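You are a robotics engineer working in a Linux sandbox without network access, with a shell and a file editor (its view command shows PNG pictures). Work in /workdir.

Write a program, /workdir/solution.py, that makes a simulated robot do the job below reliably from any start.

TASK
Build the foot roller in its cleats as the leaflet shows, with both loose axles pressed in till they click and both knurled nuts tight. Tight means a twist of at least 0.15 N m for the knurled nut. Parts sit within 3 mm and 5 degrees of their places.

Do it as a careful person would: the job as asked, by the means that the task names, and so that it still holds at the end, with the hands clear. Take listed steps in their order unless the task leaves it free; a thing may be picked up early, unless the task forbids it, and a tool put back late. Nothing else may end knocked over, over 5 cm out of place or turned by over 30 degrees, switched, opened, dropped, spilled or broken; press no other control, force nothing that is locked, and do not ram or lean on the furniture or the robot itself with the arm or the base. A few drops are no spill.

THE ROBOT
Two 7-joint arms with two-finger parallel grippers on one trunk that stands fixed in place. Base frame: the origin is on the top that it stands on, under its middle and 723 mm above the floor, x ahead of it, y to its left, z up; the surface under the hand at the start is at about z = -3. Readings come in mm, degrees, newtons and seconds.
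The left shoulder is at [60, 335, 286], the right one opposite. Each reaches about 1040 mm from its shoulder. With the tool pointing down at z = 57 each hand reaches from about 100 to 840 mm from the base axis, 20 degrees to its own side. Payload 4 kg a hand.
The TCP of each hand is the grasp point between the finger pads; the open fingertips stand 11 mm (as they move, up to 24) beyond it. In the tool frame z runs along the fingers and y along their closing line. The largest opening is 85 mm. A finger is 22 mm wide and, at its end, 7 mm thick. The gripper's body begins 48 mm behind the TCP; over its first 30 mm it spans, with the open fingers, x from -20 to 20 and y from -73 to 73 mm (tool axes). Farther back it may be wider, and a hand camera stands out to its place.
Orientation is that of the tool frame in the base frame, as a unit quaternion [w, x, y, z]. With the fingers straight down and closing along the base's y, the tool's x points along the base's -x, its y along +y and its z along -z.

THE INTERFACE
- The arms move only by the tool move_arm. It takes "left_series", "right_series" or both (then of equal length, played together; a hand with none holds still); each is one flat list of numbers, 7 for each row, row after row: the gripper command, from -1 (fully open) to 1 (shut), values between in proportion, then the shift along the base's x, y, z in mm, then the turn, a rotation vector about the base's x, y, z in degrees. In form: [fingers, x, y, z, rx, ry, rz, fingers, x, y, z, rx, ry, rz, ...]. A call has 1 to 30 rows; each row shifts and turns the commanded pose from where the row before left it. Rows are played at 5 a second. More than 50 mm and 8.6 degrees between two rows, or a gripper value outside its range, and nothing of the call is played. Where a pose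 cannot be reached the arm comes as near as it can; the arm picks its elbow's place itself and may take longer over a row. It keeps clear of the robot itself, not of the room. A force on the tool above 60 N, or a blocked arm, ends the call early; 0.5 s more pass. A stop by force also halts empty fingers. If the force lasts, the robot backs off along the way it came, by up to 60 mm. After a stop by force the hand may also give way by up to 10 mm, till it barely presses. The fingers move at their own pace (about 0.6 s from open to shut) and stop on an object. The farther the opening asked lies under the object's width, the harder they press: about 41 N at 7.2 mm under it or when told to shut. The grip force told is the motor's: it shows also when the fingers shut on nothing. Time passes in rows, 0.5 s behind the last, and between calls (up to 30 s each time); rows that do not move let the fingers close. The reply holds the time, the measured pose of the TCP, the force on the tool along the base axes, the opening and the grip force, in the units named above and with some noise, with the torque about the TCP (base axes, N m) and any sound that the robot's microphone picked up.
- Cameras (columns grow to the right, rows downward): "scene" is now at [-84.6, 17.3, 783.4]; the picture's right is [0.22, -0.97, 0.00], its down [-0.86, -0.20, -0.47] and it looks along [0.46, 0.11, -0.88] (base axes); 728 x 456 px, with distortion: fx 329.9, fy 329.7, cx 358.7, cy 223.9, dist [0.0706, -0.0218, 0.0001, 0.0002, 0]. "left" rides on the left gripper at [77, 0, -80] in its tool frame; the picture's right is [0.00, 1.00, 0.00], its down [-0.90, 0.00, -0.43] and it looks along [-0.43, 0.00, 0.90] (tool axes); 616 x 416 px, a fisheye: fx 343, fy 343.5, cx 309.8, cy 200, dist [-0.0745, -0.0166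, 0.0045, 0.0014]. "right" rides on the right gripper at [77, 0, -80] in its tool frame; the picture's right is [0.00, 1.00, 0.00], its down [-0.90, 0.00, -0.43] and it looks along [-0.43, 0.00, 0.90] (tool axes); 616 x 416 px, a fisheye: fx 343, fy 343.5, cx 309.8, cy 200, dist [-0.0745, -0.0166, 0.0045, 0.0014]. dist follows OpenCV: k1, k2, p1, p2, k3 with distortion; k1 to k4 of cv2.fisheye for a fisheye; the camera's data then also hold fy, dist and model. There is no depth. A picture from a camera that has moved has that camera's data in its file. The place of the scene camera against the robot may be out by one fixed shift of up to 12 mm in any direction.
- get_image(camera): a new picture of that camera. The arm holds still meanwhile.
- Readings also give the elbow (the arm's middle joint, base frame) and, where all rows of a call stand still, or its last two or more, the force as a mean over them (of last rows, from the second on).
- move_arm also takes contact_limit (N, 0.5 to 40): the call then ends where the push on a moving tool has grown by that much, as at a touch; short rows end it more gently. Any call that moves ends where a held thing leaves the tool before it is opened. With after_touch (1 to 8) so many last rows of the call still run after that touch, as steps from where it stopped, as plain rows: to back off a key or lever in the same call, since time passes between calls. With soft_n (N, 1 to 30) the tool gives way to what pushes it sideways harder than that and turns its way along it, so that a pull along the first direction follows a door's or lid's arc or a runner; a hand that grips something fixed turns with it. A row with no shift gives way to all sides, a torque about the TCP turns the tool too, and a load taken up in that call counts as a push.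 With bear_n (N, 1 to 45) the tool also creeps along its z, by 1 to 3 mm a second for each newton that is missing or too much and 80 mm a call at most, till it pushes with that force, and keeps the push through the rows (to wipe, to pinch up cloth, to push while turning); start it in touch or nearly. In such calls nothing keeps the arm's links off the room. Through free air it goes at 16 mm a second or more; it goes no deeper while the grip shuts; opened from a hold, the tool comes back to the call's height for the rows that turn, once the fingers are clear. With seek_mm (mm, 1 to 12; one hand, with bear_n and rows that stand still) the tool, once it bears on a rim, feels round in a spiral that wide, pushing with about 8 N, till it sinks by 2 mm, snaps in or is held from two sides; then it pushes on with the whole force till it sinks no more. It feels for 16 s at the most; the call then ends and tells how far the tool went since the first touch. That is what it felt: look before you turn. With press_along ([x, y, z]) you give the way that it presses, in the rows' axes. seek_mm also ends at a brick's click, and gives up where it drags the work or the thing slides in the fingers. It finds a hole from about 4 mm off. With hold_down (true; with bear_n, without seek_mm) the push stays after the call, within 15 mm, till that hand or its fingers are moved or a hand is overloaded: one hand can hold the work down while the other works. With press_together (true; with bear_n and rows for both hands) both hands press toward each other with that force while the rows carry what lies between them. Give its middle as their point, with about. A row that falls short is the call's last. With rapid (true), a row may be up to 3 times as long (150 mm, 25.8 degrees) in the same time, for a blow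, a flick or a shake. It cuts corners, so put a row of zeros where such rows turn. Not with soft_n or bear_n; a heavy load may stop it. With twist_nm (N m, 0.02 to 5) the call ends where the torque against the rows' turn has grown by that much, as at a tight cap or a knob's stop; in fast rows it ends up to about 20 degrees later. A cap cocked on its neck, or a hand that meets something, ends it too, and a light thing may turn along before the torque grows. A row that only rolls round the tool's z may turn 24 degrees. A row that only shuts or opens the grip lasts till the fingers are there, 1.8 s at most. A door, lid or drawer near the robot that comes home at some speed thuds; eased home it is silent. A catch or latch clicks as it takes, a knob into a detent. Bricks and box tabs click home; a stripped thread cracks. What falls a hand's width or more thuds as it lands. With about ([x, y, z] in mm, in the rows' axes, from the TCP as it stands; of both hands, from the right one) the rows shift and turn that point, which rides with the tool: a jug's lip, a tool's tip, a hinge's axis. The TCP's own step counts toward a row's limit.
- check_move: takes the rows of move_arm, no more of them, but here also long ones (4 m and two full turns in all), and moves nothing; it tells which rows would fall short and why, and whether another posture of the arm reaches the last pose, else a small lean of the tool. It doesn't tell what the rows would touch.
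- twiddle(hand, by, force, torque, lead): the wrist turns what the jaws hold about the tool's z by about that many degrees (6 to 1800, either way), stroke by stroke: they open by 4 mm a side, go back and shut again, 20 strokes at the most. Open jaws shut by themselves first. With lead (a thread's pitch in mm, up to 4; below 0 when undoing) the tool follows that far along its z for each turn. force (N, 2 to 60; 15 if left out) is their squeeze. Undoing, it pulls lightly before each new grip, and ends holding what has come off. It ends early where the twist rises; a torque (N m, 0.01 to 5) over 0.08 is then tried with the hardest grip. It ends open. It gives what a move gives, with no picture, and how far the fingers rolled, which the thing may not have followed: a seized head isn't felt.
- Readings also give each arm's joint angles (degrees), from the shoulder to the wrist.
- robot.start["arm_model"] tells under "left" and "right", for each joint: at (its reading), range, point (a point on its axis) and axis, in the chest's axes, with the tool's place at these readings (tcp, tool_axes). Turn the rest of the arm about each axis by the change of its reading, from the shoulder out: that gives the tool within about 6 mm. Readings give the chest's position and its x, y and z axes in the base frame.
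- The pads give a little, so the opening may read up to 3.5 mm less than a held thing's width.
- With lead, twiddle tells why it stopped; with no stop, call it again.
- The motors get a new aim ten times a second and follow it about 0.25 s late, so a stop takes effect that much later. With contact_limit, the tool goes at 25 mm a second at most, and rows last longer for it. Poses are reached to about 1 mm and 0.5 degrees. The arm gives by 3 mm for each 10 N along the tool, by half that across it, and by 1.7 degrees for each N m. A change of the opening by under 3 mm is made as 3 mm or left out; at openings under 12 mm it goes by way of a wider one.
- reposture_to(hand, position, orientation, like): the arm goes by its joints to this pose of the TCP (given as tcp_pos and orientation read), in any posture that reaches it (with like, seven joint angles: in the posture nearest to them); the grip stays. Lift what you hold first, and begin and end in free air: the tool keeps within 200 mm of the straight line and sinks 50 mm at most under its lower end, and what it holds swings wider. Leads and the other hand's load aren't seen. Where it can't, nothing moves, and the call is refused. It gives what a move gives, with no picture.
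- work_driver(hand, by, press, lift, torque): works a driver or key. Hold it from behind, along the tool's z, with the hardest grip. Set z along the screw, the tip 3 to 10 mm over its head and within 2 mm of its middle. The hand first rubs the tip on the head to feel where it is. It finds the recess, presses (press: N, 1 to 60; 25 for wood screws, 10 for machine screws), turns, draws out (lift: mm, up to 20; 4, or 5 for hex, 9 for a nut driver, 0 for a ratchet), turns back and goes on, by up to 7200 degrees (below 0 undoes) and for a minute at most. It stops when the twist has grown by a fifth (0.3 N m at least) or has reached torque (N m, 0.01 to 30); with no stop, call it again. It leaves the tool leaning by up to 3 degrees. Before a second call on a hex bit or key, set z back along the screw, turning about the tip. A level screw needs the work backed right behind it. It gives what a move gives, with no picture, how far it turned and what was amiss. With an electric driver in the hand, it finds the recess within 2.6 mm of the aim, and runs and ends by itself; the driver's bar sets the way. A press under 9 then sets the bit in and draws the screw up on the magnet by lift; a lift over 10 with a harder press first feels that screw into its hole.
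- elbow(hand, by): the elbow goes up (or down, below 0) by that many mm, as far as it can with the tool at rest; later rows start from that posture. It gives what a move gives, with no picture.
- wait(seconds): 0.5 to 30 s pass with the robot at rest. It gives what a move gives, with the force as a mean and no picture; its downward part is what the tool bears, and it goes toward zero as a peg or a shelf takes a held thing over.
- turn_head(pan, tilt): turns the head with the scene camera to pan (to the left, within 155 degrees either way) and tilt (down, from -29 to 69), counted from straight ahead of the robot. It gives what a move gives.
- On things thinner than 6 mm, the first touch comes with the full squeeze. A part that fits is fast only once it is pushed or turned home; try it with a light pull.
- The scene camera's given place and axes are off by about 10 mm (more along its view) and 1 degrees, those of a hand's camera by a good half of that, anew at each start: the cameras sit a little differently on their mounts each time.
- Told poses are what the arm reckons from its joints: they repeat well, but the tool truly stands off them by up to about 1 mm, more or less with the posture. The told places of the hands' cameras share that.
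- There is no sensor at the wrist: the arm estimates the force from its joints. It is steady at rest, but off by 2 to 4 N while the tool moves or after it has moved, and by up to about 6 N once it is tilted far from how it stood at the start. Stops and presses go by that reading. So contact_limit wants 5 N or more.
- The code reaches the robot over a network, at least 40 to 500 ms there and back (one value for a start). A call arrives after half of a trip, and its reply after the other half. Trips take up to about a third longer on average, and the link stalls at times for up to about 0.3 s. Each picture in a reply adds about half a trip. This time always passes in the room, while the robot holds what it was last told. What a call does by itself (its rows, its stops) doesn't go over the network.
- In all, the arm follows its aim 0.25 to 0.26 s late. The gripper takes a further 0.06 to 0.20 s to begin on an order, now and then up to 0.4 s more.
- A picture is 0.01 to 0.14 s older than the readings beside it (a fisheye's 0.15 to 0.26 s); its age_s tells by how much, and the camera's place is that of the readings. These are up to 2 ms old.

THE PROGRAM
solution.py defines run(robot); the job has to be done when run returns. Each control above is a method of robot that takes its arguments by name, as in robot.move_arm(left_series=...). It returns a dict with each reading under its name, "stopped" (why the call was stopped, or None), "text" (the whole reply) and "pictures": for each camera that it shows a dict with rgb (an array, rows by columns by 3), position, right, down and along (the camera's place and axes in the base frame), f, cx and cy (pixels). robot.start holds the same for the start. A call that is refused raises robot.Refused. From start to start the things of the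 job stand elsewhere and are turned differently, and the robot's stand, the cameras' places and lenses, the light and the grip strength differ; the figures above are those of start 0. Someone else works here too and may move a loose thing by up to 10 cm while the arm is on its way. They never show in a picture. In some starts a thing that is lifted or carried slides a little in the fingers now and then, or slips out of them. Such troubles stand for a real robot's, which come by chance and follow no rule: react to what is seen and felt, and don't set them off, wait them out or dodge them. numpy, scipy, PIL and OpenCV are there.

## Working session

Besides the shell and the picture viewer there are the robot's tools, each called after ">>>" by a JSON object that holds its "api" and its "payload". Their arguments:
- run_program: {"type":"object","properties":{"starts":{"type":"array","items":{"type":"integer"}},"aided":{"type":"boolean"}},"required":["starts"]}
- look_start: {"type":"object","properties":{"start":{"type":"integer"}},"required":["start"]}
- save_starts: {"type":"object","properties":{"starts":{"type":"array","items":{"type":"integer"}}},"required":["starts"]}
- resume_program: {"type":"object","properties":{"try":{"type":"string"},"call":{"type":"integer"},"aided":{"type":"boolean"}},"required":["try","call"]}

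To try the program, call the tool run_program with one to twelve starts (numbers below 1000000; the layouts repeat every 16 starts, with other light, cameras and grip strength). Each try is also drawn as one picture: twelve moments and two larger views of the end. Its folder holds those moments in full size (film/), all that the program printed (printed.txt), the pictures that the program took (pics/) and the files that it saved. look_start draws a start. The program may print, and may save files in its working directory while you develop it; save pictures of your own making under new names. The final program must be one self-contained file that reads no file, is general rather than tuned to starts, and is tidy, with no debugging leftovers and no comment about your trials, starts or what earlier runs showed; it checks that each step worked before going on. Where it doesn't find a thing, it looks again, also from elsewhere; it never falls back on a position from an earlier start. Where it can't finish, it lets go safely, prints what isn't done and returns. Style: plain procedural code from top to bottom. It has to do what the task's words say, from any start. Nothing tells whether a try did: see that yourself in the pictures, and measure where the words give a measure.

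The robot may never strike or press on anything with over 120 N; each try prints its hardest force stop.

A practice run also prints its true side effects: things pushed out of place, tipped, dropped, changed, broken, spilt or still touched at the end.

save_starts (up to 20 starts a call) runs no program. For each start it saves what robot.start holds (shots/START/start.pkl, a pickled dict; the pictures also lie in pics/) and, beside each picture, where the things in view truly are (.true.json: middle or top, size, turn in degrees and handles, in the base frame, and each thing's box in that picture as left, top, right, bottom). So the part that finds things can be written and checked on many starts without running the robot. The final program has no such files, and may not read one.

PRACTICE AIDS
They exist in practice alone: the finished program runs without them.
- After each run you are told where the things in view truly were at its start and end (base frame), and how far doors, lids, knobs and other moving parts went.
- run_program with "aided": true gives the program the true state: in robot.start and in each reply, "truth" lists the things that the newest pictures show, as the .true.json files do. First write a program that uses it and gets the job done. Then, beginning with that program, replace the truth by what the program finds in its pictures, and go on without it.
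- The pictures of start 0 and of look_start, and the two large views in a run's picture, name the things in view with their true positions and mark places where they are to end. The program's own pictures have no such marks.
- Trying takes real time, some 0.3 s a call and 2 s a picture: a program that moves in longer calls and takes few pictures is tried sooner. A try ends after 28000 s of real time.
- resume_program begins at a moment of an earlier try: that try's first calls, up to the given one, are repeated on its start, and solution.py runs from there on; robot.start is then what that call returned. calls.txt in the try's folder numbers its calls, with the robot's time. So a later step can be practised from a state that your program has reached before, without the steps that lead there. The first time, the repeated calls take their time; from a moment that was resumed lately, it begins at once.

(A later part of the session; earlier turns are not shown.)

```bash
cd /workdir && cat src/10_head.py src/30_motion.py
```

```text
"""Builds the foot roller in its cleats, in the order of the leaflet.

Lengths are in mm and angles in degrees, in the base frame unless told otherwise.
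"""
from itertools import chain, islice
from types import SimpleNamespace as Record

import cv2
import numpy as np
from scipy import ndimage
from scipy.optimize import least_squares
from scipy.spatial.transform import Rotation

UP = np.array([0.0, 0.0, 1.0])

# The robot.
SIDE = {"left": 1, "right": -1}
OTHER = {"left": "right", "right": "left"}
UPPER_ARM, FOREARM, HAND = 420.8, 314.3, 309.5
FULL_OPENING = 85.2
PALM = 47.0  # how far the gripper's body begins behind the TCP
GIVE = 0.5  # how far the arm's aim lies beyond the tool for each newton that it presses with
CAMERA_PLACE = np.array([77.0, 0.0, -80.0])  # in the tool frame

# The kit's proportions. The real sizes are these times job.scale, which is measured.
SIZES = {"fluted": (34, 27), "grooved": (35.4, 36), "nut": (26.7, 20), "axle": (12, 137),
         "cheek": (216, 48, 16)}
BORES = {"fluted": 14.5, "grooved": 14, "cheek": 13}
# By how much the ends of the round parts narrow, and over what length.
TAPERS = {"fluted": (1.5, 3), "grooved": (1, 1.5), "nut": (1, 1), "axle": (1.7, 5)}
ROW = np.array([-1.5, -0.5, 0.5, 1.5]) * 52  # the axles' places along a cheek
CLEATS = np.array([(152, 68, 20), (238, 40, 20)])  # boxes round the two pairs, half sunk in the mat
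MAT_THICKNESS, HOLE_DEPTH = 14, 12
AXLE_HEIGHT, STUD_HEIGHT = 125, 134  # the ends of the loose and of the fixed axles, over the base cheek
THREAD_PITCH = 1.25
STROKE = 288.0  # how far the wrist turns a nut in one grip, where it has room
TIGHT = 0.25  # N m; well over what is asked for, since the arm only estimates the twist
ONE_WAY_UP = ("axle", "nut")
GRIP_DEPTH = {"axle": 65, "fluted": 17, "grooved": 19, "cheek": 12, "nut": 12}
LOOSE_HEIGHT = {"axle": 2, "nut": 7}  # over its place, before it is pressed or screwed home
OFF_MIDDLE = {"axle": (0, 40, -40), "cheek": (0, 45, -45, 70, -70, 92, -92)}  # where else to hold them
ATTEMPTS = 8  # at each step
CELL = 2.0  # the mesh of the maps that parts are sought in

# What the program has found out so far; run() fills it.
job = Record()


class Trouble(Exception):
    """A step did not work."""


# ------------------------------------------------------------------ geometry

def unit(v):
    v = np.asarray(v, float)
    return v / np.maximum(np.linalg.norm(v, axis=-1, keepdims=True), 1e-12)


def length(v):
    return np.linalg.norm(v, axis=-1)


def wrap(angle, period=360.0):
    return (angle + period / 2) % period - period / 2


def heading(v):
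    return np.degrees(np.arctan2(v[1], v[0]))


def angle_between(a, b):
    return np.degrees(np.arccos(np.clip(unit(a) @ unit(b), -1, 1)))


def about_z(angle):
    c, s = np.cos(np.radians(angle)), np.sin(np.radians(angle))
    return np.array([[c, -s, 0], [s, c, 0], [0, 0, 1]])


def about_y(angle):
    c, s = np.cos(np.radians(angle)), np.sin(np.radians(angle))
    return np.array([[c, 0, s], [0, 1, 0], [-s, 0, c]])


def turn_matrix(vector):
    return Rotation.from_rotvec(vector, degrees=True).as_matrix()


def turn_vector(matrix):
    return Rotation.from_matrix(matrix).as_rotvec(degrees=True)


def tool_axes(yaw, pitch=0.0):
    """Fingers down, then pitched about the closing line; pitch above 0 lowers the camera."""
    return about_z(yaw) @ about_y(180 - pitch)


def across(axis):
    """Two unit vectors square to the axis and to each other."""
    first = unit(np.cross(axis, np.eye(3)[np.argmin(np.abs(axis))]))
    return first, np.cross(axis, first)


def ring(axis, count):
    """Unit vectors spread evenly round the axis."""
    first, second = across(axis)
    angles = np.arange(count) * 2 * np.pi / count
    return np.outer(np.cos(angles), first) + np.outer(np.sin(angles), second)


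def grid(xs, ys, z=0.0):
    x, y = np.meshgrid(xs, ys, indexing="ij")
    return np.stack([x, y, np.full(x.shape, float(z))], axis=-1)


def from_frame(frame, points):
    return frame.centre + np.asarray(points, float) @ frame.axes.T


def to_frame(frame, points):
    return (np.asarray(points, float) - frame.centre) @ frame.axes


# ------------------------------------------------------------------ room to move

def box(centre, axes, half):
    return Record(centre=np.asarray(centre, float), axes=axes, half=np.asarray(half, float), kind=None)


def cylinder(centre, axis, radius, height):
    """Like a box, but half holds two numbers: the radius and half the height."""
    return box(centre, np.column_stack([*across(axis), axis]), [radius, height / 2])


def post(foot, radius, height):
    return cylinder(np.asarray(foot) + UP * height / 2, UP, radius, height)


def distance(solid, points):
    """How far the points lie outside a box or cylinder; below 0 inside it."""
    local = np.abs(to_frame(solid, points))
    if len(solid.half) == 2:
        local = np.stack([length(local[..., :2]), local[..., 2]], axis=-1)
    beyond = local - solid.half
    return length(np.maximum(beyond, 0)) + np.minimum(beyond.max(axis=-1), 0)


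def gap(balls, solids):
    """The least room between balls (rows of x, y, z, radius) and solids."""
    return min((np.min(distance(s, balls[:, :3]) - balls[:, 3]) for s in solids), default=1e3)


def fingertips(opening):
    """How far the fingertips stand beyond the TCP; they swing on links of 57 mm."""
    return np.sqrt(57**2 - (opening / 2 - 5.5) ** 2) - 32.7


def finger_balls(pose, opening):
    """Balls that fill out the fingers as they go from this opening to 14 mm less."""
    inner, tip = opening / 2, fingertips(max(opening - 14, 0))
    outline = [(inner + 3.5, tip - 3, 3.5, 8), (inner + 6.5, tip - 11, 6.5, 6),
               (inner + 6.5, tip - 20, 6.5, 6), (inner + 6.5, tip - 30, 6.5, 6),
               (inner + 8, tip - 46, 8, 8), (inner + 22, tip - 49, 9, 8),
               (inner / 2 + 46, -48, 10, 8), (64, -72, 10, 9), (25, -60, 14, 8)]
    balls = np.array([(x * wide, side * y, z, radius) for y, z, radius, wide in outline
                      for x in (-1, 0, 1) for side in (-1, 1)])
    return np.column_stack([from_frame(pose, balls[:, :3]), balls[:, 3]])


def body_balls(pose):
    """Balls that fill out the gripper's body, its camera and the wrist behind them."""
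    balls = np.array([(0, 0, -72, 25), (0, 0, -105, 40), (0, 0, -140, 40), (-42, 0, -95, 21),
                      (-42, 0, -118, 21), (84, 0, -100, 23), (55, 0, -112, 12),
                      (60, 25, -155, 32), (60, -25, -155, 32), (0, 0, -185, 44),
                      (0, 0, -230, 44), (0, 0, -270, 48)], float)
    return np.column_stack([from_frame(pose, balls[:, :3]), balls[:, 3]])


def part_balls(part):
    """Balls that fill out a part."""
    if part.kind == "cheek":
        radius = part.half[2]
        local = grid(np.linspace(-1, 1, 16), [-1, 0, 1]).reshape(-1, 3) * (part.half - radius)
    else:
        radius = 5.0
        local = np.vstack([(part.half[0] - radius) * ring(UP, 8) + level * (part.half[1] - radius) * UP
                           for level in np.linspace(-1, 1, 2 + int(part.half[1] / 7))])
    return np.column_stack([from_frame(part, local), np.full(len(local), radius)])


def carried(pose, held):
    """The part that is held so in the tool frame, in the base frame."""
    return Record(**{**vars(held), "centre": from_frame(pose, held.centre), "axes": pose.axes @ held.axes})


def in_hand(pose, part):
    """The part in the tool frame."""
    return Record(**{**vars(part), "centre": to_frame(pose, part.centre), "axes": pose.axes.T @ part.axes})


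def shoulder(hand):
    return np.array([60.0, 330.0 * SIDE[hand], 285.8])


def arm_pose(hand, joints):
    """The tool's pose at these joint angles, with balls that fill out upper arm and forearm."""
    side = SIDE[hand]
    axes = about_z(-side * joints[0]) @ about_y(joints[1])
    elbow = shoulder(hand) + UPPER_ARM * axes[:, 2]
    axes = axes @ about_z(side * joints[2]) @ about_y(joints[3])
    wrist = elbow + FOREARM * axes[:, 2]
    axes = axes @ about_z(side * joints[4]) @ about_y(joints[5]) @ about_z(side * joints[6] + 180)
    line = np.vstack([np.linspace(shoulder(hand), elbow, 8)[2:], np.linspace(elbow, wrist, 6)])
    return Record(centre=wrist + HAND * axes[:, 2], axes=axes,
                  balls=np.column_stack([line, np.full(len(line), 56.0)]))


def posture(hand, pose):
    """Joint angles that reach the pose with the elbow on top, clear of their limits, or None."""
    reach = pose.centre - HAND * pose.axes[:, 2] - shoulder(hand)
    cosine = (reach @ reach - UPPER_ARM**2 - FOREARM**2) / (2 * UPPER_ARM * FOREARM)
    bend = np.degrees(np.arccos(np.clip(cosine, -1, 1)))
    if not 18 < bend < 141 or length(reach[:2]) < 110 or abs(heading(reach)) > 110:
        return None
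    lean = angle_between(reach, UP) - heading([UPPER_ARM + FOREARM * cosine,
                                               FOREARM * np.sqrt(1 - cosine**2)])
    rest = (about_z(heading(reach)) @ about_y(lean + bend)).T @ pose.axes @ about_z(180)
    swivel = wrap(heading(rest[:, 2]), 180)
    rest = about_z(-swivel) @ rest
    nod = heading([rest[2, 2], rest[0, 2]])
    roll = heading((about_y(-nod) @ rest)[:, 0])
    if abs(nod) > 112 or abs(roll) > 165 or (abs(nod) < 14 and abs(swivel) > 12):
        return None
    side = SIDE[hand]
    return np.array([-side * heading(reach), lean, 0, bend, side * swivel, nod, side * roll])


def fixtures(hand):
    """The walls round the table, the leaflet, and the stands of the head and of the other arm."""
    mat = job.mat
    deep, wide = mat.half
    walls = [box(from_frame(mat, [0, side * (wide + 305), 0]), mat.axes, [2000, 100, 2000]) for side in (-1, 1)]
    walls.append(box(from_frame(mat, [deep + 310, 0, 0]), mat.axes, [100, 2000, 2000]))
    return walls + [job.leaflet, post([15, 0, 0], 70, 300), post([-110, 0, 0], 110, 850),
                    post(shoulder(OTHER[hand]) * [1, 1, 0], 52, 400)]


def surroundings(hand):
    """The fixtures and the other arm."""
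    other = arm_pose(OTHER[hand], joints_of(OTHER[hand]))
    line = [*other.balls[[0, 5, 11], :3], other.centre + 25 * other.axes[:, 2]]
    return fixtures(hand) + [cylinder((start + end) / 2, unit(end - start), radius, length(end - start) + 50)
                             for start, end, radius in zip(line, line[1:], (56, 56, 90))]


def arm_room(hand, joints, around):
    """The least room that arm and gripper's body have to the surroundings."""
    pose = arm_pose(hand, joints)
    body = body_balls(pose)
    return min(gap(np.vstack([pose.balls, body]), around),
               gap(body, [post(shoulder(hand) * [1, 1, 0], 52, 340)]))


def hand_room(hand, pose, solids):
    """The least room that the gripper, and what it carries, has to the solids."""
    balls = [finger_balls(pose, width(hand)), body_balls(pose)]
    if job.held[hand] is not None:
        balls.append(part_balls(carried(pose, job.held[hand])))
    return gap(np.vstack(balls), solids)


def mat_solid():
    return box(job.mat.centre - 50 * UP, job.mat.axes, [*job.mat.half, 50])


def others_than(part):
    return [other for other in job.parts if other.identity is not part.identity]


def obstacles(but=None):
    """The table, the mat and all that stands on them."""
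    solids = [box([400, 0, job.table - 100], np.eye(3), [3000, 3000, 100]), mat_solid(), job.leaflet]
    solids += [post(shoulder(hand) * [1, 1, 0], 50, 340) for hand in SIDE]
    return solids + job.fixed + job.sockets + (job.parts if but is None else others_than(but))


# ------------------------------------------------------------------ moving

def tool(hand):
    w, x, y, z = job.now[hand + "_orientation"]
    return Record(centre=np.array(job.now[hand + "_tcp_pos"], float),
                  axes=Rotation.from_quat([x, y, z, w]).as_matrix())


def joints_of(hand):
    return np.array(job.now[hand + "_joint angles"], float)


def width(hand):
    return job.now[hand + "_grip_width"]


def shifted(pose, by):
    return Record(centre=pose.centre + by, axes=pose.axes)


def turned(pose, angle):
    return Record(centre=pose.centre, axes=about_z(angle) @ pose.axes)


def at_height(pose, z):
    return shifted(pose, UP * (z - pose.centre[2]))


def note(reply):
    job.now = reply
    job.heard += str(reply.get("heard") or "")
    if "left the tool" in (reply["stopped"] or ""):
        job.held = dict.fromkeys(SIDE)
    log(reply)  # DEV
    return reply


def play(hand, rows, **options):
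    """Plays rows of shift and turn with the present grip. Returns why it stopped early, or None."""
    grip = 1 - 2 * job.opening[hand] / FULL_OPENING
    for first in range(0, len(rows), 30):
        series = [float(number) for row in rows[first:first + 30] for number in (grip, *row)]
        stopped = note(job.robot.move_arm(**{hand + "_series": series}, **options))["stopped"]
        if stopped:
            return stopped
    return None


def move(hand, goal, step=45.0, rest=0, **options):
    """Goes straight to the goal, easing in and out. Returns why it stopped early, or None."""
    start = job.aim[hand]
    way = np.concatenate([goal.centre - start.centre, turn_vector(goal.axes @ start.axes.T)])
    need = max(length(way[:3]) / step, length(way[3:]) / 8.0)
    shares = np.ones(max(int(np.ceil(need)), 1))
    if need > 0.4 and step > 10:
        shares = np.array([0.4, *np.ones(max(int(np.ceil(need - 1.2)), 0)), 0.6, 0.2])
    stopped = play(hand, np.outer([*shares / shares.sum(), *[0] * rest], way), **options)
    if stopped and "contact_limit" in options:
        job.aim[hand] = shifted(goal, unit(way[:3]) * (unit(way[:3]) @ (tool(hand).centre - goal.centre)))
    else:
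        job.aim[hand] = tool(hand) if stopped else goal
    return stopped


def press(hand, force, rows, **options):
    """Presses straight down with this force for so many rows, and eases off again."""
    stopped = move(hand, job.aim[hand], rest=rows, bear_n=force, **options)
    if not stopped:
        job.aim[hand] = shifted(tool(hand), -GIVE * job.now[hand + "_wrist_force"][2] * UP)
        move(hand, tool(hand), 8)


def go(hand, goal):
    """A straight move through free air, made good once if it ends off the mark."""
    for tolerance in (1.6, 6):
        stopped = move(hand, goal)
        if stopped:
            raise Trouble(f"the {hand} hand was stopped ({stopped})")
        here = tool(hand)
        if max(length(here.centre - goal.centre), 2 * length(turn_vector(here.axes.T @ goal.axes))) < tolerance:
            return
        say("   off the mark", here.centre - goal.centre, turn_vector(here.axes.T @ goal.axes))  # DEV
        job.aim[hand] = here
    raise Trouble(f"the {hand} hand does not get where it was sent")


def set_fingers(hand, opening):
    job.opening[hand] = min(opening, FULL_OPENING)
    move(hand, job.aim[hand], rest=1)
    return width(hand)


def reposture(hand, pose, joints):
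    """Goes by the joints to the pose, in the given posture. False if the robot refuses."""
    x, y, z, w = Rotation.from_matrix(pose.axes).as_quat().tolist()
    try:
        stopped = note(job.robot.reposture_to(hand=hand, position=pose.centre.tolist(),
                                              orientation=[w, x, y, z], like=joints.tolist()))["stopped"]
    except job.robot.Refused:
        say("   refused", hand, joints_of(hand), joints)  # DEV
        return False
    job.aim[hand] = tool(hand) if stopped else pose
    if stopped:
        raise Trouble(f"the {hand} arm was stopped ({stopped})")
    return True


def swing(hand, goal, joints):
    """Goes by the joints to the goal. False if the robot refuses even a short stage of the way.

    The robot keeps to short ways and tilts a load only so far at a time, so it goes in stages.
    """
    way = np.linspace(joints_of(hand), joints, 25)
    poses = [arm_pose(hand, between) for between in way[:-1]] + [goal]
    tilt, done = 180 if job.held[hand] is None else 42, 0
    while done < 24:
        stage = next((i for i in range(done, 23) if length(poses[i].centre - poses[done].centre) > 400
                      or angle_between(poses[i].axes[2], poses[done].axes[2]) > tilt), 24)
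        while not reposture(hand, poses[stage], way[stage]):
            stage = (done + stage) // 2
            if stage == done:
                return False
        done = stage
    return True


def is_singular(joints):
    """Whether two pairs of joints are nearly in line, so that the arm cannot tell the force on its tool."""
    return np.hypot(joints[5], min(abs(joints[1]), abs(abs(joints[4]) - 90))) < 14


def swing_is_clear(hand, start, end):
    """Whether arm, hand and load keep their distance between two postures, or gain it from the start."""
    around, first = surroundings(hand), arm_pose(hand, start)
    solids = obstacles() + around
    least = min(5, arm_room(hand, start, around) - 1)
    cramped = min(8, hand_room(hand, first, solids) - 1)
    lowest = min(first.centre[2], arm_pose(hand, end).centre[2]) - 40
    count = int(np.abs(end - start) @ [1, 1, 1, 1, 0.5, 0.5, 0.3] / 3) + 4
    for share in np.sin(np.linspace(0, np.pi / 2, count)[1:]) ** 2:
        joints = start + share * (end - start)
        pose, margin = arm_pose(hand, joints), min(8 + 15 * np.sin(np.pi * share), cramped + 60 * share)
        if is_singular(joints) and not (is_singular(start) or is_singular(end)):
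            return False
        if (pose.centre[2] < lowest or arm_room(hand, joints, around) < least
                or hand_room(hand, pose, solids) < margin):
            return False
    return True


def line_is_clear(hand, start, end, margin, elbow_room=5):
    """Whether the arm can follow a straight line, with this much room round hand and load."""
    around, solids = surroundings(hand), obstacles()
    shift, turn = end.centre - start.centre, turn_vector(end.axes @ start.axes.T)
    before = None
    for share in np.linspace(0, 1, int(length(shift) / 18 + length(turn) / 8) + 2)[1:]:
        pose = Record(centre=start.centre + share * shift, axes=turn_matrix(share * turn) @ start.axes)
        joints = posture(hand, pose)
        if (joints is None or (before is not None and np.abs(joints - before).max() > 45)
                or arm_room(hand, joints, around) < elbow_room
                or hand_room(hand, pose, solids + around) < margin):
            return False
        before = joints
    return True


def stations(hand):
    """Postures that an arm may pass through. In the last it is out of the other's way."""
    side = SIDE[hand]
    roll = np.clip(joints_of(hand)[6], -120, 120)
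    return [np.array([inward - side * job.mat.yaw, lean, 0, bend, 0, nod, roll])
            for inward, lean, bend, nod in ((20, 0, 103, 77), (45, 8, 92, 80), (15, -2, 88, 94),
                                            (20, -20, 128, 0), (0, 20, 100, 0), (12, -3, 55, 70))]


def swing_to(hand, goal, joints):
    """Swings to the goal, if need be by way of stations and raised postures. False if no way is clear."""
    start = joints_of(hand)
    spare = [np.array([*station[:6], roll]) for station in stations(hand)
             for roll in (start[6] / 2 + joints[6] / 2, start[6], joints[6])]
    spare += [end + [0, -lean, 0, bend, 0, 0, 0] for end in (start, joints)
              for lean, bend in ((25, 0), (50, -30), (12, 0), (12, 10), (8, -10))
              if 10 < end[3] + bend < 143 and end[1] - lean > -20]
    routes = [[start]]
    for route in routes:
        if swing_is_clear(hand, route[-1], joints):
            return all(swing(hand, arm_pose(hand, via), via) for via in route[1:]) and swing(hand, goal, joints)
        clear = [swing_is_clear(hand, route[-1], via) for via in spare]
        routes += [route + [via] for via, is_clear in zip(spare, clear) if is_clear]
        spare = [via for via, is_clear in zip(spare, clear) if not is_clear]
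    return False


def rise(hand, z):
    """Lifts the hand straight up toward the height z, as far as it can go."""
    start = job.aim[hand]
    for height in np.arange(z, start.centre[2] + 10, -30):
        if line_is_clear(hand, start, at_height(start, height), -2):
            return go(hand, at_height(start, height))


def park(hand):
    """Puts the arm up out of the other's way."""
    if job.parked[hand]:
        return
    joints = stations(hand)[-1]
    if not swing_to(hand, arm_pose(hand, joints), joints):
        rise(hand, 360)
        if not swing_to(hand, arm_pose(hand, joints), joints):
            raise Trouble(f"the {hand} arm has no clear way up")
    job.parked[hand] = True


def reaches(hand, pose):
    """Whether the arm can hold the tool at this pose, once the other arm is out of the way."""
    joints = posture(hand, pose)
    if joints is None:
        return False
    return arm_room(hand, joints, fixtures(hand) + [post(shoulder(OTHER[hand]), 60, 470)]) > 10


def travel(hand, goal):
    """Takes the hand through free air to the goal, over what is in the way.

    It goes straight only where the elbow, which then picks its own place, has room to spare.
    """
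    park(OTHER[hand])
    job.parked[hand] = False
    joints = posture(hand, goal)
    if joints is None:
        raise Trouble(f"the {hand} hand cannot reach there")
    start, now = job.aim[hand], joints_of(hand)
    if (np.abs(joints - now)[[1, 3, 4, 5, 6]].max() < 35 and abs(now[2]) < 10
            and length(goal.centre - start.centre) < 220 and line_is_clear(hand, start, goal, 9, 50)):
        return go(hand, goal)
    for height in (0, 280, 400):
        rise(hand, height)
        over = at_height(goal, max(height, goal.centre[2]))
        while over.centre[2] > goal.centre[2] and not (posture(hand, over) is not None
                                                       and line_is_clear(hand, over, goal, 4)):
            over = at_height(goal, max(over.centre[2] - 30, goal.centre[2]))
        if swing_to(hand, over, posture(hand, over)):
            return go(hand, goal) if over.centre[2] > goal.centre[2] else None
    raise Trouble(f"the {hand} hand has no clear way there")


def gets_to(hand, goal):
    """Travels to the goal if it can. Returns whether it got there."""
    try:
        travel(hand, goal)
    except Trouble:
        return False
    return True


def look(camera):
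    """A new picture, with a hand camera's pose set right once its mount is known."""
    view = make_view(job.robot.get_image(camera=camera)["pictures"][camera])
    view.camera = camera
    if camera in SIDE:
        view.opening = width(camera)
        view.tool = tool(camera)
    keep(view)  # DEV
    return remounted(view, job.mount[camera]) if camera in job.mount else view


def remounted(view, mount):
    """The view with its camera shifted (mount[:3]) and turned (mount[3:]) in its own axes."""
    return Record(**{**vars(view), "centre": from_frame(view, mount[:3]),
                     "axes": view.axes @ turn_matrix(mount[3:])})


def camera_pose(place, yaw, pitch):
    """The tool's pose that has the hand camera at this place."""
    axes = tool_axes(yaw, pitch)
    return Record(centre=place - axes @ CAMERA_PLACE, axes=axes)


def look_from(hand, poses):
    """A picture from the first of the poses that the hand can get to, or None."""
    for pose in poses:
        if reaches(hand, pose) and hand_room(hand, pose, obstacles()) > 15 and gets_to(hand, pose):
            move(hand, pose)
            return look(hand)
    return None
```

```bash
cd /workdir && ls runs/026_start36 | head -20; wc runs/026_start36/log.txt; cut -c1-200 runs/026_start36/log.txt | head -120
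```

```text
c150.pkl
c156.pkl
c165.pkl
c171.pkl
c180.pkl
c183.pkl
c240.pkl
c243.pkl
c253.pkl
c256.pkl
c264.pkl
c274.pkl
c282.pkl
c285.pkl
c293.pkl
c296.pkl
c329.pkl
c332.pkl
c356.pkl
c359.pkl
  200  3370 18673 runs/026_start36/log.txt
[0 c0 v0] CHOICE /workdir/runs/026_start36 {'0': ['drop', 0, 0], '2': ['drop', 0, 0], '5': ['aim', 5, 0], '10': ['drop', 0, 0], '13': ['aim', -6, 0], '16': ['drop', 0, 0], '17': ['drop', 0, 0]}
[65 c41 v12] mount [ 3.48 -0.74 -7.28 -0.4   0.34  0.05] holes [286.11 134.85 334.41 127.8   18.47] worst [0.09 0.28 0.15 0.15 0.13 0.16 0.19 0.09 0.25 0.2 ] pitch 48.81 yaw -8.31
[65 c41 v12]    doubt 0.9 [1, 2, 3, 4, 5, 6, 7, 8, 9, 12]
[140 c86 v24] mount [ 0.2   3.59 -6.67 -0.11 -0.05  0.32] holes [285.69 134.94 333.81 127.97  18.64] worst [0.12 0.13 0.28 0.06 0.15 0.18 0.13 0.14 0.12 0.11] pitch 48.63 yaw -8.25
[140 c86 v24]    doubt 0.8 [13, 14, 15, 16, 17, 18, 19, 20, 21, 24]
[140 c86 v24] scale 0.94 mat [331.44  81.19   3.57] [149.28 401.75] left-right [ 0.51 -0.13  0.  ]
[140 c86 v24]    long cheek [324.13 228.67  11.24] [ 0.   -0.03  1.  ] 0.52
[140 c86 v24]    hues [-0.4  -0.28 -0.27 -0.27 -0.27 -0.26 -0.25 -0.25 -0.04 -0.03 -0.03 -0.02 -0.02 -0.01  0.22  0.28] -0.14
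[140 c86 v24]    seen axle [ 393.22 -206.71   67.76] match 0.42 grow -0.05 hue  tilt 0.0 [-0. -0.  1.] 
[140 c86 v24]    seen axle [ 403.34 -137.11   67.74] match 0.4 grow -0.21 hue  tilt 0.0 [-0.  0.  1.] 
[140 c86 v24]    seen cheek [324.13 228.67  11.06] match  grow  hue  tilt 0.0  
[140 c86 v24]    seen nut [ 487.59 -233.5    -0.12] match 0.93 grow -0.73 hue 0.22 tilt 0.0 [-0.  0.  1.] [-0.98 -0.95 -0.87 -0.74 -0.6 ]
[140 c86 v24]    seen fluted [555.67 426.79   6.42] match 0.84 grow -0.33 hue -0.25 tilt 90.0  
[140 c86 v24]    seen nut [416.67 369.86  13.02] match 0.74 grow -0.73 hue 0.27 tilt 0.0 [-0.  0.  1.] [-0.97 -0.96 -0.94 -0.93 -0.84 -0.84 -0.71 -0.71]
[140 c86 v24]    seen fluted [469.23 376.38  16.38] match 0.74 grow 0.16 hue -0.26 tilt 0.0  
[140 c86 v24]    seen grooved [ 281.08 -334.79    7.34] match 0.73 grow 0.31 hue -0.02 tilt 0.0  
[140 c86 v24]    seen grooved [215.85 -92.13  20.58] match 0.71 grow 0.35 hue -0.04 tilt 0.0  
[140 c86 v24]    seen grooved [ 141.38 -243.79   20.59] match 0.71 grow 0.19 hue -0.02 tilt 0.0  
[140 c86 v24]    seen fluted [380.55 511.98   3.22] match 0.7 grow -0.16 hue -0.27 tilt 0.0  
[140 c86 v24]    seen fluted [294.68 384.41  16.43] match 0.67 grow 0.23 hue -0.26 tilt 0.0  
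[140 c86 v24]    seen fluted [481.15 306.87  16.43] match 0.67 grow 0.19 hue -0.3 tilt 0.0  
[140 c86 v24]    seen grooved [310.07 -13.92  20.51] match 0.67 grow 0.37 hue -0.05 tilt 0.0  
[140 c86 v24]    seen grooved [ 219.7  -294.55   20.6 ] match 0.66 grow 0.28 hue -0.04 tilt 0.0  
[140 c86 v24]    seen fluted [403.76 308.15  16.39] match 0.65 grow 0.17 hue -0.27 tilt 0.0  
[140 c86 v24]    seen fluted [438.11 434.62  16.37] match 0.65 grow 0.14 hue -0.26 tilt 0.0  
[140 c86 v24]    seen grooved [ 428.06 -356.26    7.36] match 0.65 grow 0.02 hue -0.02 tilt 0.0  
[140 c86 v24]    seen fluted [218.48  60.04  16.37] match 0.64 grow 0.2 hue -0.4 tilt 0.0  
[140 c86 v24] STEP 0 axle 26.0 -12 real 148
[155 c90 v25]    hover right axle [ 402.55 -137.28   67.74] moved [-0.8  -0.17 -0.  ] match 0.55 grow -0.02 grip -38.28 0.0 [ 0.    0.   23.48] 14.0
[161 c93 v25]    held [ 0.27  0.25 24.16] width 11.2 11.24 [1.3, -0.7, 0.3] 84.6
[170 c96 v25]    MISCHIEF ['drop', 0, 0]
[173 c99 v25] TROUBLE let fall for a test
[218 c138 v37]    long cheek [323.92 228.7   11.2 ] [-0.   -0.06  1.  ] 0.53
[218 c138 v37]    hues [-0.4  -0.29 -0.27 -0.27 -0.26 -0.26 -0.26 -0.24 -0.04 -0.04 -0.04 -0.03 -0.02 -0.01  0.22  0.27] -0.14
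[218 c138 v37]    seen axle [ 393.21 -206.73   67.75] match 0.48 grow -0.1 hue  tilt 0.0 [-0. -0.  1.] 
[218 c138 v37]    seen cheek [323.92 228.7   11.06] match  grow  hue  tilt 0.0  
[218 c138 v37]    seen nut [ 487.4  -233.43   -0.15] match 0.93 grow -0.68 hue 0.22 tilt 0.0 [ 0. -0.  1.] [-0.98 -0.95 -0.86 -0.73 -0.6 ]
[218 c138 v37]    seen fluted [555.45 426.79   6.41] match 0.82 grow -0.27 hue -0.26 tilt 90.0  
[218 c138 v37]    seen grooved [ 281.06 -334.88    7.34] match 0.76 grow 0.35 hue -0.02 tilt 0.0  
[218 c138 v37]    seen grooved [ 141.31 -243.94   20.63] match 0.75 grow 0.15 hue -0.02 tilt 0.0  
[218 c138 v37]    seen nut [416.6  369.87  13.07] match 0.74 grow -0.74 hue 0.28 tilt 0.0 [0. 0. 1.] [-0.97 -0.96 -0.94 -0.93 -0.84 -0.84 -0.71 -0.71]
[218 c138 v37]    seen grooved [215.79 -92.25  20.55] match 0.73 grow 0.36 hue -0.04 tilt 0.0  
[218 c138 v37]    seen grooved [ 219.64 -294.7    20.57] match 0.71 grow 0.21 hue -0.04 tilt 0.0  
[218 c138 v37]    seen grooved [310.   -13.99  20.48] match 0.71 grow 0.32 hue -0.05 tilt 0.0  
[218 c138 v37]    seen fluted [380.58 511.95   3.26] match 0.7 grow -0.13 hue -0.27 tilt 0.0  
[218 c138 v37]    seen fluted [468.99 376.52  16.42] match 0.69 grow 0.18 hue -0.26 tilt 0.0  
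[218 c138 v37]    seen fluted [218.25  60.04  16.36] match 0.68 grow 0.16 hue -0.41 tilt 0.0  
[218 c138 v37]    seen fluted [438.02 434.67  16.41] match 0.68 grow 0.14 hue -0.26 tilt 0.0  
[218 c138 v37]    seen fluted [481.01 306.96  16.39] match 0.66 grow 0.17 hue -0.3 tilt 0.0  
[218 c138 v37]    seen fluted [294.63 384.47  16.5 ] match 0.66 grow 0.17 hue -0.25 tilt 0.0  
[218 c138 v37]    seen grooved [ 427.97 -356.44    7.37] match 0.64 grow 0.01 hue -0.01 tilt 0.0  
[218 c138 v37]    seen fluted [403.59 308.25  16.43] match 0.61 grow 0.19 hue -0.27 tilt 0.0  
[234 c141 v38]    side axle [0.53 0.61] [295.99 277.05 307.16 277.1 ]
[239 c145 v39]    blind axle
[246 c148 v39]    held [-0.14 -0.06 23.01] width 11.2 11.24 [-0.8, -0.8, 0.8] 84.7
[251 c151 v39]    at [-0.1  -0.09  1.9 ] F [-0.6, -0.5, 0.8] T [0.05, 0.03, 0.38] w 11.2 g 84.8 j7 -27.6
[253 c152 v39]       ! {'heard': 'snap'}
[254 c153 v39]    at [-0.1   0.01  4.  ] F [-0.2, -0.6, -3.4] T [-0.16, -0.1, 0.14] w 11.2 g 84.3 j7 -27.7
[258 c155 v39]    off the mark [-1.2   0.4   3.94] [ 0.1  -0.24  0.23]
[258 c156 v39] STEP 1 axle -26.0 -12 real 272
[263 c159 v40]    hover left axle [ 393.3  -207.26   67.75] moved [ 0.1  -0.54 -0.  ] match 0.54 grow 0.0 grip -8.28 0.0 [ 0.    0.   23.48] 37.85
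[269 c162 v40]    held [ 0.18 -0.06 23.25] width 11.2 11.24 [-0.2, 0.7, 0.8] 84.6
[282 c166 v40]    at [-0.18 -0.27  2.06] F [-0.1, 0.1, 1.3] T [0.02, -0.2, 0.12] w 10.8 g 84.2 j7 -31.7
[285 c167 v40]       ! {'heard': 'snap'}
[286 c168 v40]    at [-0.08  0.33  4.46] F [0.6, -0.1, -2.3] T [-0.05, -0.02, 0.14] w 10.8 g 84.1 j7 -31.6
[289 c170 v40]    off the mark [-1.    1.1   5.54] [0. 0. 0.]
[290 c171 v40] STEP 2 fluted 26.0 0.0 real 318
[293 c174 v41]    hover left fluted [218.98  59.88  16.36] moved [ 0.73 -0.17 -0.  ] match 0.92 grow 0.48 grip -38.28 0.0 [ 0.    0.   18.99] 7.94
[297 c177 v41]    held [-0.4  -0.61 19.24] width 33.2 31.85 [0.7, -0.8, 1.3] 85.2
[306 c180 v41]    MISCHIEF ['drop', 0, 0]
[308 c182 v41]       ! {'heard': 'thud'}
[308 c183 v41] TROUBLE let fall for a test
[352 c222 v53]    long cheek [324.03 228.64  11.32] [ 0.   -0.02  1.  ] 0.5
[352 c222 v53]    seen cheek [324.03 228.64  11.06] match  grow  hue  tilt 0.0  
[352 c222 v53]    seen nut [ 487.56 -233.67   -0.16] match 0.95 grow -0.7 hue 0.22 tilt 0.0 [-0. -0.  1.] [-0.98 -0.95 -0.86 -0.73 -0.59]
[352 c222 v53]    seen fluted [555.59 426.83   6.39] match 0.83 grow -0.25 hue -0.26 tilt 90.0  
[352 c222 v53]    seen grooved [215.81 -92.21  20.57] match 0.76 grow 0.31 hue -0.04 tilt 0.0  
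[352 c222 v53]    seen nut [416.66 369.88  13.02] match 0.75 grow -0.73 hue 0.27 tilt 0.0 [-0.  0.  1.] [-0.97 -0.96 -0.94 -0.93 -0.84 -0.84 -0.71 -0.71]
[352 c222 v53]    seen grooved [ 141.32 -243.92   20.62] match 0.75 grow 0.13 hue -0.01 tilt 0.0  
[352 c222 v53]    seen fluted [481.2  306.98  16.38] match 0.73 grow 0.16 hue -0.29 tilt 0.0  
[352 c222 v53]    seen grooved [ 280.99 -334.93    7.38] match 0.72 grow 0.29 hue -0.03 tilt 0.0  
[352 c222 v53]    seen fluted [469.09 376.47  16.37] match 0.71 grow 0.15 hue -0.26 tilt 0.0  
[352 c222 v53]    seen fluted [294.6  384.64  16.37] match 0.69 grow 0.09 hue -0.25 tilt 0.0  
[352 c222 v53]    seen grooved [310.05 -13.93  20.48] match 0.69 grow 0.36 hue -0.04 tilt 0.0  
[352 c222 v53]    seen grooved [ 219.74 -294.71   20.56] match 0.68 grow 0.24 hue -0.04 tilt 0.0  
[352 c222 v53]    seen fluted [380.54 512.03   3.21] match 0.67 grow -0.18 hue -0.27 tilt 0.0  
[352 c222 v53]    seen fluted [438.04 434.61  16.37] match 0.66 grow 0.14 hue -0.27 tilt 0.0  
[352 c222 v53]    seen fluted [403.67 308.09  16.39] match 0.65 grow 0.15 hue -0.28 tilt 0.0  
[352 c222 v53]    seen grooved [ 427.9  -356.55    7.34] match 0.64 grow 0.02 hue -0.01 tilt 0.0  
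[368 c226 v54]    side fluted [0.9  0.75] [295.45 274.57 327.48 274.54]
[385 c234 v55]    hover left fluted [403.56 307.82  16.39] moved [-0.11 -0.27 -0.  ] match 0.88 grow 0.5 grip -8.28 0.0 [ 0.    0.   18.99] 7.97
[389 c237 v55]    held [ 0.38  0.11 19.01] width 33.2 31.85 [1.7, 0.3, 0.0] 84.7
[403 c241 v55]    at [ 0.11 -0.1  44.29] F [0.1, 0.0, 0.4] T [-0.08, -0.1, 0.23] w 31.8 g 84.3 j7 -32.3
[406 c243 v55] STEP 4 fluted 26.0 27.0 real 448
[412 c247 v56]    hover left fluted [481.4  306.74  16.38] moved [ 0.2  -0.24 -0.  ] match 0.96 grow 0.52 grip -8.28 0.0 [ 0.    0.   18.99] 7.96
[417 c250 v56]    held [ 0.19  0.2  18.92] width 33.2 31.85 [0.9, -1.0, -0.2] 85.4
[430 c254 v56]    at [-0.08  0.07 18.98] F [-0.9, 0.0, 0.8] T [-0.19, -0.07, 0.31] w 33.2 g 84.5 j7 -27.1
[433 c256 v56] STEP 5 fluted -26.0 27.0 real 484
[437 c259 v57]    hover left fluted [469.09 376.17  16.37] moved [-0.  -0.3 -0. ] match 0.92 grow 0.53 grip -8.28 0.0 [ 0.    0.   18.99] 7.95
[442 c262 v57]    held [ 0.34  0.14 18.73] width 33.6 31.85 [-0.3, -1.6, 0.2] 84.7
[446 c264 v57]    MISCHIEF ['aim', 5, 0]
[450 c266 v57]       ! {'stopped': 'stopped in row 9 (left hand): touch'}
[450 c266 v57]    at [ 0.43 -0.37 92.17] F [0.3, -0.6, 0.0] T [-0.01, -0.12, 0.13] w 33.6 g 85.1 j7 -32.6
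[454 c269 v57]       ! {'stopped': 'stopped in row 8 (left hand): touch'}
[454 c269 v57]    at [ 3.33 -0.67 92.17] F [0.2, -0.6, 0.8] T [0.01, 0.13, 0.09] w 33.6 g 84.2 j7 -32.3
[461 c272 v57]    at [-3.47  0.63 18.67] F [-1.5, 1.2, 0.5] T [-0.3, -0.17, 0.24] w 33.6 g 84.6 j7 -34.3
[464 c274 v57] STEP 6 fluted 26.0 54.0 real 535
[469 c277 v58]    hover left fluted [438.46 434.26  16.37] moved [ 0.42 -0.35 -0.  ] match 0.92 grow 0.51 grip -8.28 0.0 [ 0.    0.   18.99] 7.95
[474 c280 v58]    held [ 0.39 -0.31 19.03] width 32.5 31.85 [0.9, -0.1, -0.8] 83.2
[484 c283 v58]    at [ 0.32  0.04 -3.53] F [0.3, 0.4, 5.5] T [-0.15, 0.19, 0.13] w 31.8 g 82.5 j7 -28.2
[488 c285 v58] STEP 7 fluted -26.0 54.0 real 573
[492 c288 v59]    hover left fluted [380.73 511.04   3.21] moved [ 0.19 -0.99  0.  ] match 0.88 grow 0.54 grip 51.72 0.0 [ 0.    0.   18.99] 6.84
[497 c291 v59]    held [-0.12 -0.27 18.79] width 33.2 31.85 [0.2, -1.1, 0.1] 84.5
[508 c294 v59]       ! {'stopped': 'stopped in row 24 (left hand): touch'}
[508 c294 v59]    at [ 0.42 -0.33  0.01] F [-0.7, 0.6, -0.7] T [-0.05, -0.05, 0.18] w 33.2 g 84.4 j7 -30.9
[511 c296 v59] STEP 8 fluted 26.0 81.0 real 599
[526 c309 v63]    near fluted [555.59 426.83   6.39] [-0.99  0.17 -0.  ] 0.83 -> fluted [555.34 426.46   6.55] [-0.99  0.14 -0.  ] 0.75 [60, 61, 62, 63] 
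[526 c309 v63]    shift fluted tilt 0.0 to [322.48 353.56  30.  ] 5.0
[531 c313 v64]    hover left fluted [294.87 383.95  16.38] moved [ 0.26 -0.69  0.  ] match 0.93 grow 0.42 grip -8.28 5.0 [ 0.    0.   13.84] 2.13
[535 c316 v64]    held [ 0.32 -0.   13.54] width 33.6 31.85 [0.4, -1.3, 0.9] 83.2
```

```bash
cd /workdir && for s in 36 40; do echo "=== $s"; grep -v -E "seen |hues|long cheek|hover|held " runs/026_start$s/log.txt | cut -c1-170 | awk '/STEP 12/{p=1} p' ; done
```

```text
=== 36
[739 c430 v82] STEP 12 grooved 78.0 36.0 real 867
[770 c444 v83]    at [ 0.1   0.02 12.38] F [0.7, -0.6, -0.2] T [-0.13, 0.04, 0.19] w 33.2 g 84.9 j7 -24.8
[773 c446 v83] STEP 13 grooved -78.0 36.0 real 913
[791 c456 v84]    MISCHIEF ['aim', -6, 0]
[794 c458 v84]       ! {'stopped': 'stopped in row 5 (left hand): touch'}
[794 c458 v84]    at [-0.43 -0.06 93.55] F [0.0, -0.9, -1.5] T [0.08, -0.07, 0.09] w 33.6 g 84.6 j7 -38.9
[798 c461 v84]       ! {'stopped': 'stopped in row 9 (left hand): touch'}
[798 c461 v84]    at [ 4.07 -0.16 80.35] F [2.9, -0.1, -1.5] T [-0.17, 0.31, 0.13] w 33.6 g 84.9 j7 -38.5
[800 c463 v84] STEP 14 grooved 78.0 72.0 real 953
[831 c477 v85]       ! {'stopped': 'stopped in row 20 (right hand): touch'}
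[831 c477 v85]    at [-0.21  0.25 -0.27] F [0.3, -0.4, 0.8] T [-0.01, 0.11, -0.07] w 32.9 g 82.8 j7 -63.4
[834 c479 v85] STEP 15 grooved -78.0 72.0 real 1002
[834 c479 v85]    shift grooved tilt 0.0 to [ 223.63 -117.11   30.41] 30.0
[882 c503 v87]       ! {'stopped': 'stopped in row 20 (right hand): touch'}
[882 c503 v87]    at [-0.44  0.31  0.15] F [-1.9, -1.0, 0.6] T [0.01, -0.3, -0.1] w 33.6 g 83.6 j7 -78.3
[885 c505 v87] STEP 16 cheek 0 108 real 1067
[906 c515 v88]    MISCHIEF ['drop', 0, 0]
[909 c518 v88] TROUBLE let fall for a test
[963 c561 v101]    side cheek [0.47 0.44] [279.51 277.06 324.12 277.25]
[990 c572 v102]    MISCHIEF ['drop', 0, 0]
[992 c575 v102] TROUBLE let fall for a test
[1055 c618 v115]    side nut [1.12 1.18] [299.13 272.94 324.22 272.92]
[1061 c622 v116]    blind nut
[1082 c628 v116]       ! {'stopped': 'stopped in row 8 (right hand): touch'}
[1082 c628 v116]    at [ 0.43  0.46 17.  ] F [-0.3, -0.9, 0.3] T [0.06, -0.05, -0.06] w 25.9 g 84.9 j7 144.0
[1084 c630 v116] STEP 18 nut -78.0 124 real 1376
[1118 c642 v117]       ! {'stopped': 'stopped in row 10 (right hand): touch'}
[1118 c642 v117]    at [-0.35  0.52 11.91] F [-0.2, 0.5, 0.1] T [0.02, 0.1, -0.05] w 25.9 g 85.2 j7 144.3
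[1119 c643 v117]       ! {'heard': 'thud'}
[1125 c646 v117] DONE 0 left, real 1449
=== 40
[814 c433 v85] STEP 12 grooved 78.0 36.0 real 1029
[837 c443 v86]    at [-0.19 -0.1  10.71] F [-1.8, 1.8, 1.5] T [-0.35, -0.12, 0.03] w 33.3 g 68.6 j7 -37.1
[841 c445 v86] STEP 13 grooved -78.0 36.0 real 1070
[941 c508 v100]    MISCHIEF ['aim', -6, 0]
[944 c510 v100]       ! {'stopped': 'stopped in row 6 (right hand): touch'}
[944 c510 v100]    at [-0.28 -0.08 93.95] F [0.1, 1.5, 0.3] T [-0.37, 0.08, -0.01] w 32.0 g 67.3 j7 -50.9
[952 c513 v100]    at [ 4.02  1.22 13.35] F [2.4, 2.2, 1.7] T [-0.24, 0.01, -0.04] w 32.0 g 68.0 j7 -51.0
[954 c515 v100]    off the mark [-0.14  0.15  1.65] [-0.11 -0.12 -0.24]
[955 c516 v100] STEP 14 grooved 78.0 72.0 real 1256
[978 c527 v101]       ! {'stopped': 'stopped in row 20 (right hand): touch'}
[978 c527 v101]    at [ 0.39  0.61 -0.05] F [-1.5, 2.0, 2.0] T [-0.26, -0.16, 0.11] w 33.6 g 67.8 j7 -36.3
[981 c529 v101] STEP 15 grooved -78.0 72.0 real 1299
[1048 c544 v105]    near grooved [ 355.12 -478.55    8.01] [ 0.33 -0.94 -0.  ] 0.73 -> grooved [ 354.3  -478.47    7.78] [ 0.36 -0.93  0.  ] 0.94 [102, 103, 104, 105] 
[1048 c544 v105]    shift grooved tilt 90.0 to [ 338.33 -309.32   29.96] 45.0
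[1123 c576 v107]       ! {'stopped': 'stopped in row 20 (left hand): touch'}
[1123 c576 v107]    at [ 0.38 -0.22 -0.29] F [-0.2, -0.4, 1.3] T [0.03, 0.15, 0.04] w 32.6 g 66.2 j7 -68.4
[1126 c578 v107] STEP 16 cheek 0 108 real 1695
[1148 c588 v108]    MISCHIEF ['drop', 0, 0]
[1152 c591 v108] TROUBLE let fall for a test
[1214 c634 v121]    side cheek [0.5 0.5] [288.81 285.98 335.49 285.91]
[1243 c645 v122]    MISCHIEF ['drop', 0, 0]
[1246 c648 v122] TROUBLE let fall for a test
[1314 c691 v135]    side nut [1.25 1.29] [297.6  286.94 323.96 286.92]
[1322 c695 v136]    blind nut
[1336 c701 v136]       ! {'stopped': 'stopped in row 7 (left hand): touch'}
[1336 c701 v136]    at [-0.01  0.08 17.3 ] F [-0.3, -0.6, 1.2] T [-0.02, 0.18, 0.09] w 25.6 g 67.8 j7 -143.2
[1339 c703 v136] STEP 18 nut -78.0 124 real 2064
[1371 c717 v137]       ! {'stopped': 'stopped in row 10 (right hand): touch'}
[1371 c717 v137]    at [-0.38  0.14 12.46] F [-1.4, 1.4, 2.5] T [-0.3, 0.04, 0.0] w 25.9 g 67.6 j7 142.4
[1372 c718 v137]       ! {'heard': 'thud'}
[1377 c721 v137] DONE 0 left, real 2135
```

```bash
cd /workdir && for s in 41; do echo "=== $s"; grep -v -E "seen (fluted|grooved|nut|cheek)|hues|long cheek" runs/026_start$s/log.txt | cut -c1-200 | head -50 ; done
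```

```text
=== 41
[0 c0 v0] CHOICE /workdir/runs/026_start41 {'1': ['aim', 5, 0], '3': ['drop', 2, 1], '8': ['drop', 0, 0], '11': ['drop', 0, 14], '15': ['drop', 0, 0], '16': ['aim', 5, 0], '18': ['drop', 0, 8]}
[77 c41 v12] mount [-7.85 -2.99 12.04 -0.18 -0.28  0.98] holes [324.39 103.83 373.99  92.92  21.96] worst [0.3  3.66 0.21 2.23 0.81 0.45 1.76 0.41 0.82] pitch 50.78 yaw -12.42
[77 c41 v12]    doubt 1.59 [1, 2, 3, 4, 5, 7, 8, 9, 12]
[98 c52 v15] mount [-4.74 -6.84 11.71 -0.69 -0.74  0.85] holes [323.16 103.98 373.12  93.02  19.16] worst [0.42 2.86 0.74 0.5  2.55 0.8  0.54 0.66 0.12 0.22 1.84 2.18] pitch 51.15 yaw -12.37
[98 c52 v15]    doubt 1.11 [1, 2, 3, 4, 5, 13, 14, 15, 7, 8, 9, 12]
[186 c98 v27] mount [-3.79 -0.97 15.66 -0.23 -0.27 -0.03] holes [322.99 106.68 372.88  95.69  20.28] worst [0.55 0.28 0.34 0.39 0.82 0.28 0.3  0.44 0.51 0.34] pitch 51.09 yaw -12.43
[186 c98 v27]    doubt 0.87 [16, 17, 18, 19, 20, 21, 22, 23, 24, 27]
[186 c98 v27] scale 0.98 mat [367.22  46.15   3.99] [156.71 419.93] left-right [ 0.2  -2.69  0.  ]
[186 c98 v27]    poor grooved [ 130.95 -113.58    7.72] match 0.69 grow -0.46 tilt 90.0
[186 c98 v27]    seen axle [ 409.91 -257.51   71.35] match 0.42 grow -0.01 hue  tilt 0.0 [-0. -0.  1.] 
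[186 c98 v27] STEP 0 axle 26.0 -12 real 181
[201 c102 v28]    hover right axle [ 410.56 -258.59   71.35] moved [ 0.65 -1.08 -0.  ] match 0.55 grow 0.01 grip -12.4 0.0 [ 0.    0.   26.64] 44.18
[209 c105 v28]    held [ 0.06  0.19 26.45] width 11.6 11.8 [-0.4, 0.6, 0.8] 79.3
[221 c109 v28]    at [ 0.56 -0.3   1.89] F [0.3, 0.4, 1.7] T [-0.14, -0.06, 0.21] w 11.6 g 78.6 j7 -66.1
[224 c110 v28]       ! {'heard': 'snap'}
[225 c111 v28]    at [1.36 0.7  0.29] F [0.7, 0.4, 4.8] T [0.06, -0.28, 0.2] w 11.6 g 79.2 j7 -65.8
[229 c113 v28]    off the mark [-1.2  -0.7  -2.42] [-0.37 -0.19 -0.  ]
[230 c114 v28] STEP 1 axle -26.0 -12 real 237
[230 c114 v28] TROUBLE no axle is to be had
[286 c153 v40]    poor nut [ 425.77 -187.67   17.12] match 0.44 grow 1.16 tilt 90.0
[301 c156 v41]    side axle [ 0. -0.] [315.94 291.41 328.6  291.31]
[301 c156 v41] TROUBLE no axle is to be had
[359 c195 v53]    seen axle [ 426.82 -186.93   71.34] match 0.32 grow -0.17 hue  tilt 0.0 [-0. -0.  1.] 
[376 c199 v54]    hover right axle [ 426.15 -186.73   71.34] moved [-0.67  0.21 -0.  ] match 0.56 grow -0.05 grip -12.4 0.0 [ 0.    0.   26.64] 44.18
[383 c202 v54]    held [-0.53  0.14 26.86] width 11.6 11.8 [-0.7, 0.8, 1.8] 78.7
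[395 c205 v54]    MISCHIEF ['aim', 5, 0]
[399 c207 v54]       ! {'stopped': 'stopped in row 9 (right hand): touch'}
[399 c207 v54]    at [ 0.03 -0.1  11.88] F [-0.5, 0.1, 0.1] T [0.01, -0.16, 0.25] w 11.6 g 78.5 j7 -70.9
[404 c209 v54]    at [ 0.53  0.9  11.78] F [-1.2, -1.0, 7.0] T [-0.04, 0.11, 0.04] w 11.6 g 78.8 j7 -70.8
[405 c210 v54]    off the mark [-0.7  -1.6  -4.72] [0. 0. 0.]
[410 c213 v54]       ! {'stopped': 'stopped in row 9 (right hand): touch'}
[410 c213 v54]    at [ 0.13 -0.2  11.48] F [0.6, 2.6, 1.1] T [-0.46, 0.15, 0.35] w 11.6 g 78.2 j7 -70.8
[416 c214 v54]       ! {'stopped': 'stopped in row 5 (right hand): it sank and bears again, or is held from two sides', 'the right tool went since the first touch': [-2.4, 4.3, -11.0], 'heard': 'snap'
[416 c214 v54]    at [-2.37  4.5   0.68] F [-2.5, 1.3, 3.3] T [-0.14, -0.19, 0.07] w 11.6 g 78.9 j7 -71.3
[420 c216 v54] STEP 2 fluted 26.0 0.0 real 454
[431 c221 v55]    hover right fluted [450.86 165.66  17.31] moved [-1.45  3.76  0.  ] match 0.92 grow 0.63 grip 17.6 0.0 [ 0.    0.   19.46] 9.09
[438 c224 v55]    held [ 0.28 -0.13 19.79] width 35.1 33.42 [0.8, -1.2, 0.9] 78.0
[454 c229 v55]    at [ 0.48  0.05 47.52] F [1.0, -0.1, 2.1] T [-0.02, 0.12, 0.32] w 35.1 g 77.5 j7 -66.1
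[458 c231 v55] STEP 3 fluted -26.0 0.0 real 499
[485 c247 v59]    near fluted [417.28 226.37  17.39] [ 0. -0.  1.] 0.38 -> fluted [418.02 226.39  17.28] [0. 0. 1.] 0.61 [56, 57, 58, 59] 
[491 c251 v60]    hover left fluted [417.63 226.58  17.28] moved [-0.4   0.19  0.  ] match 0.92 grow 0.59 grip -12.4 0.0 [ 0.    0.   19.46] 9.06
[497 c254 v60]    held [-0.09 -0.06 19.12] width 34.0 33.42 [0.4, -0.7, 2.3] 77.6
[500 c256 v60]    MISCHIEF ['drop', 2, 1]
[503 c258 v60]       ! {'heard': 'thud'}
[504 c259 v60] TROUBLE let fall for a test
[578 c302 v73]    side fluted [0.91 0.85] [299.58 288.46 336.7  288.27]
[596 c310 v74]    hover left fluted [489.99 260.75  17.24] moved [ 0.62 -0.06  0.  ] match 0.88 grow 0.63 grip -12.4 0.0 [ 0.    0.   19.46] 9.02
[602 c313 v74]    held [-0.35  0.22 19.36] width 34.8 33.42 [0.2, 1.2, 2.1] 78.5
[616 c317 v74]    at [ 0.36  0.05 21.51] F [1.1, 0.0, 0.9] T [0.19, 0.2, 0.1] w 34.8 g 78.4 j7 -25.7
[620 c319 v74] STEP 5 fluted -26.0 27.0 real 670
```

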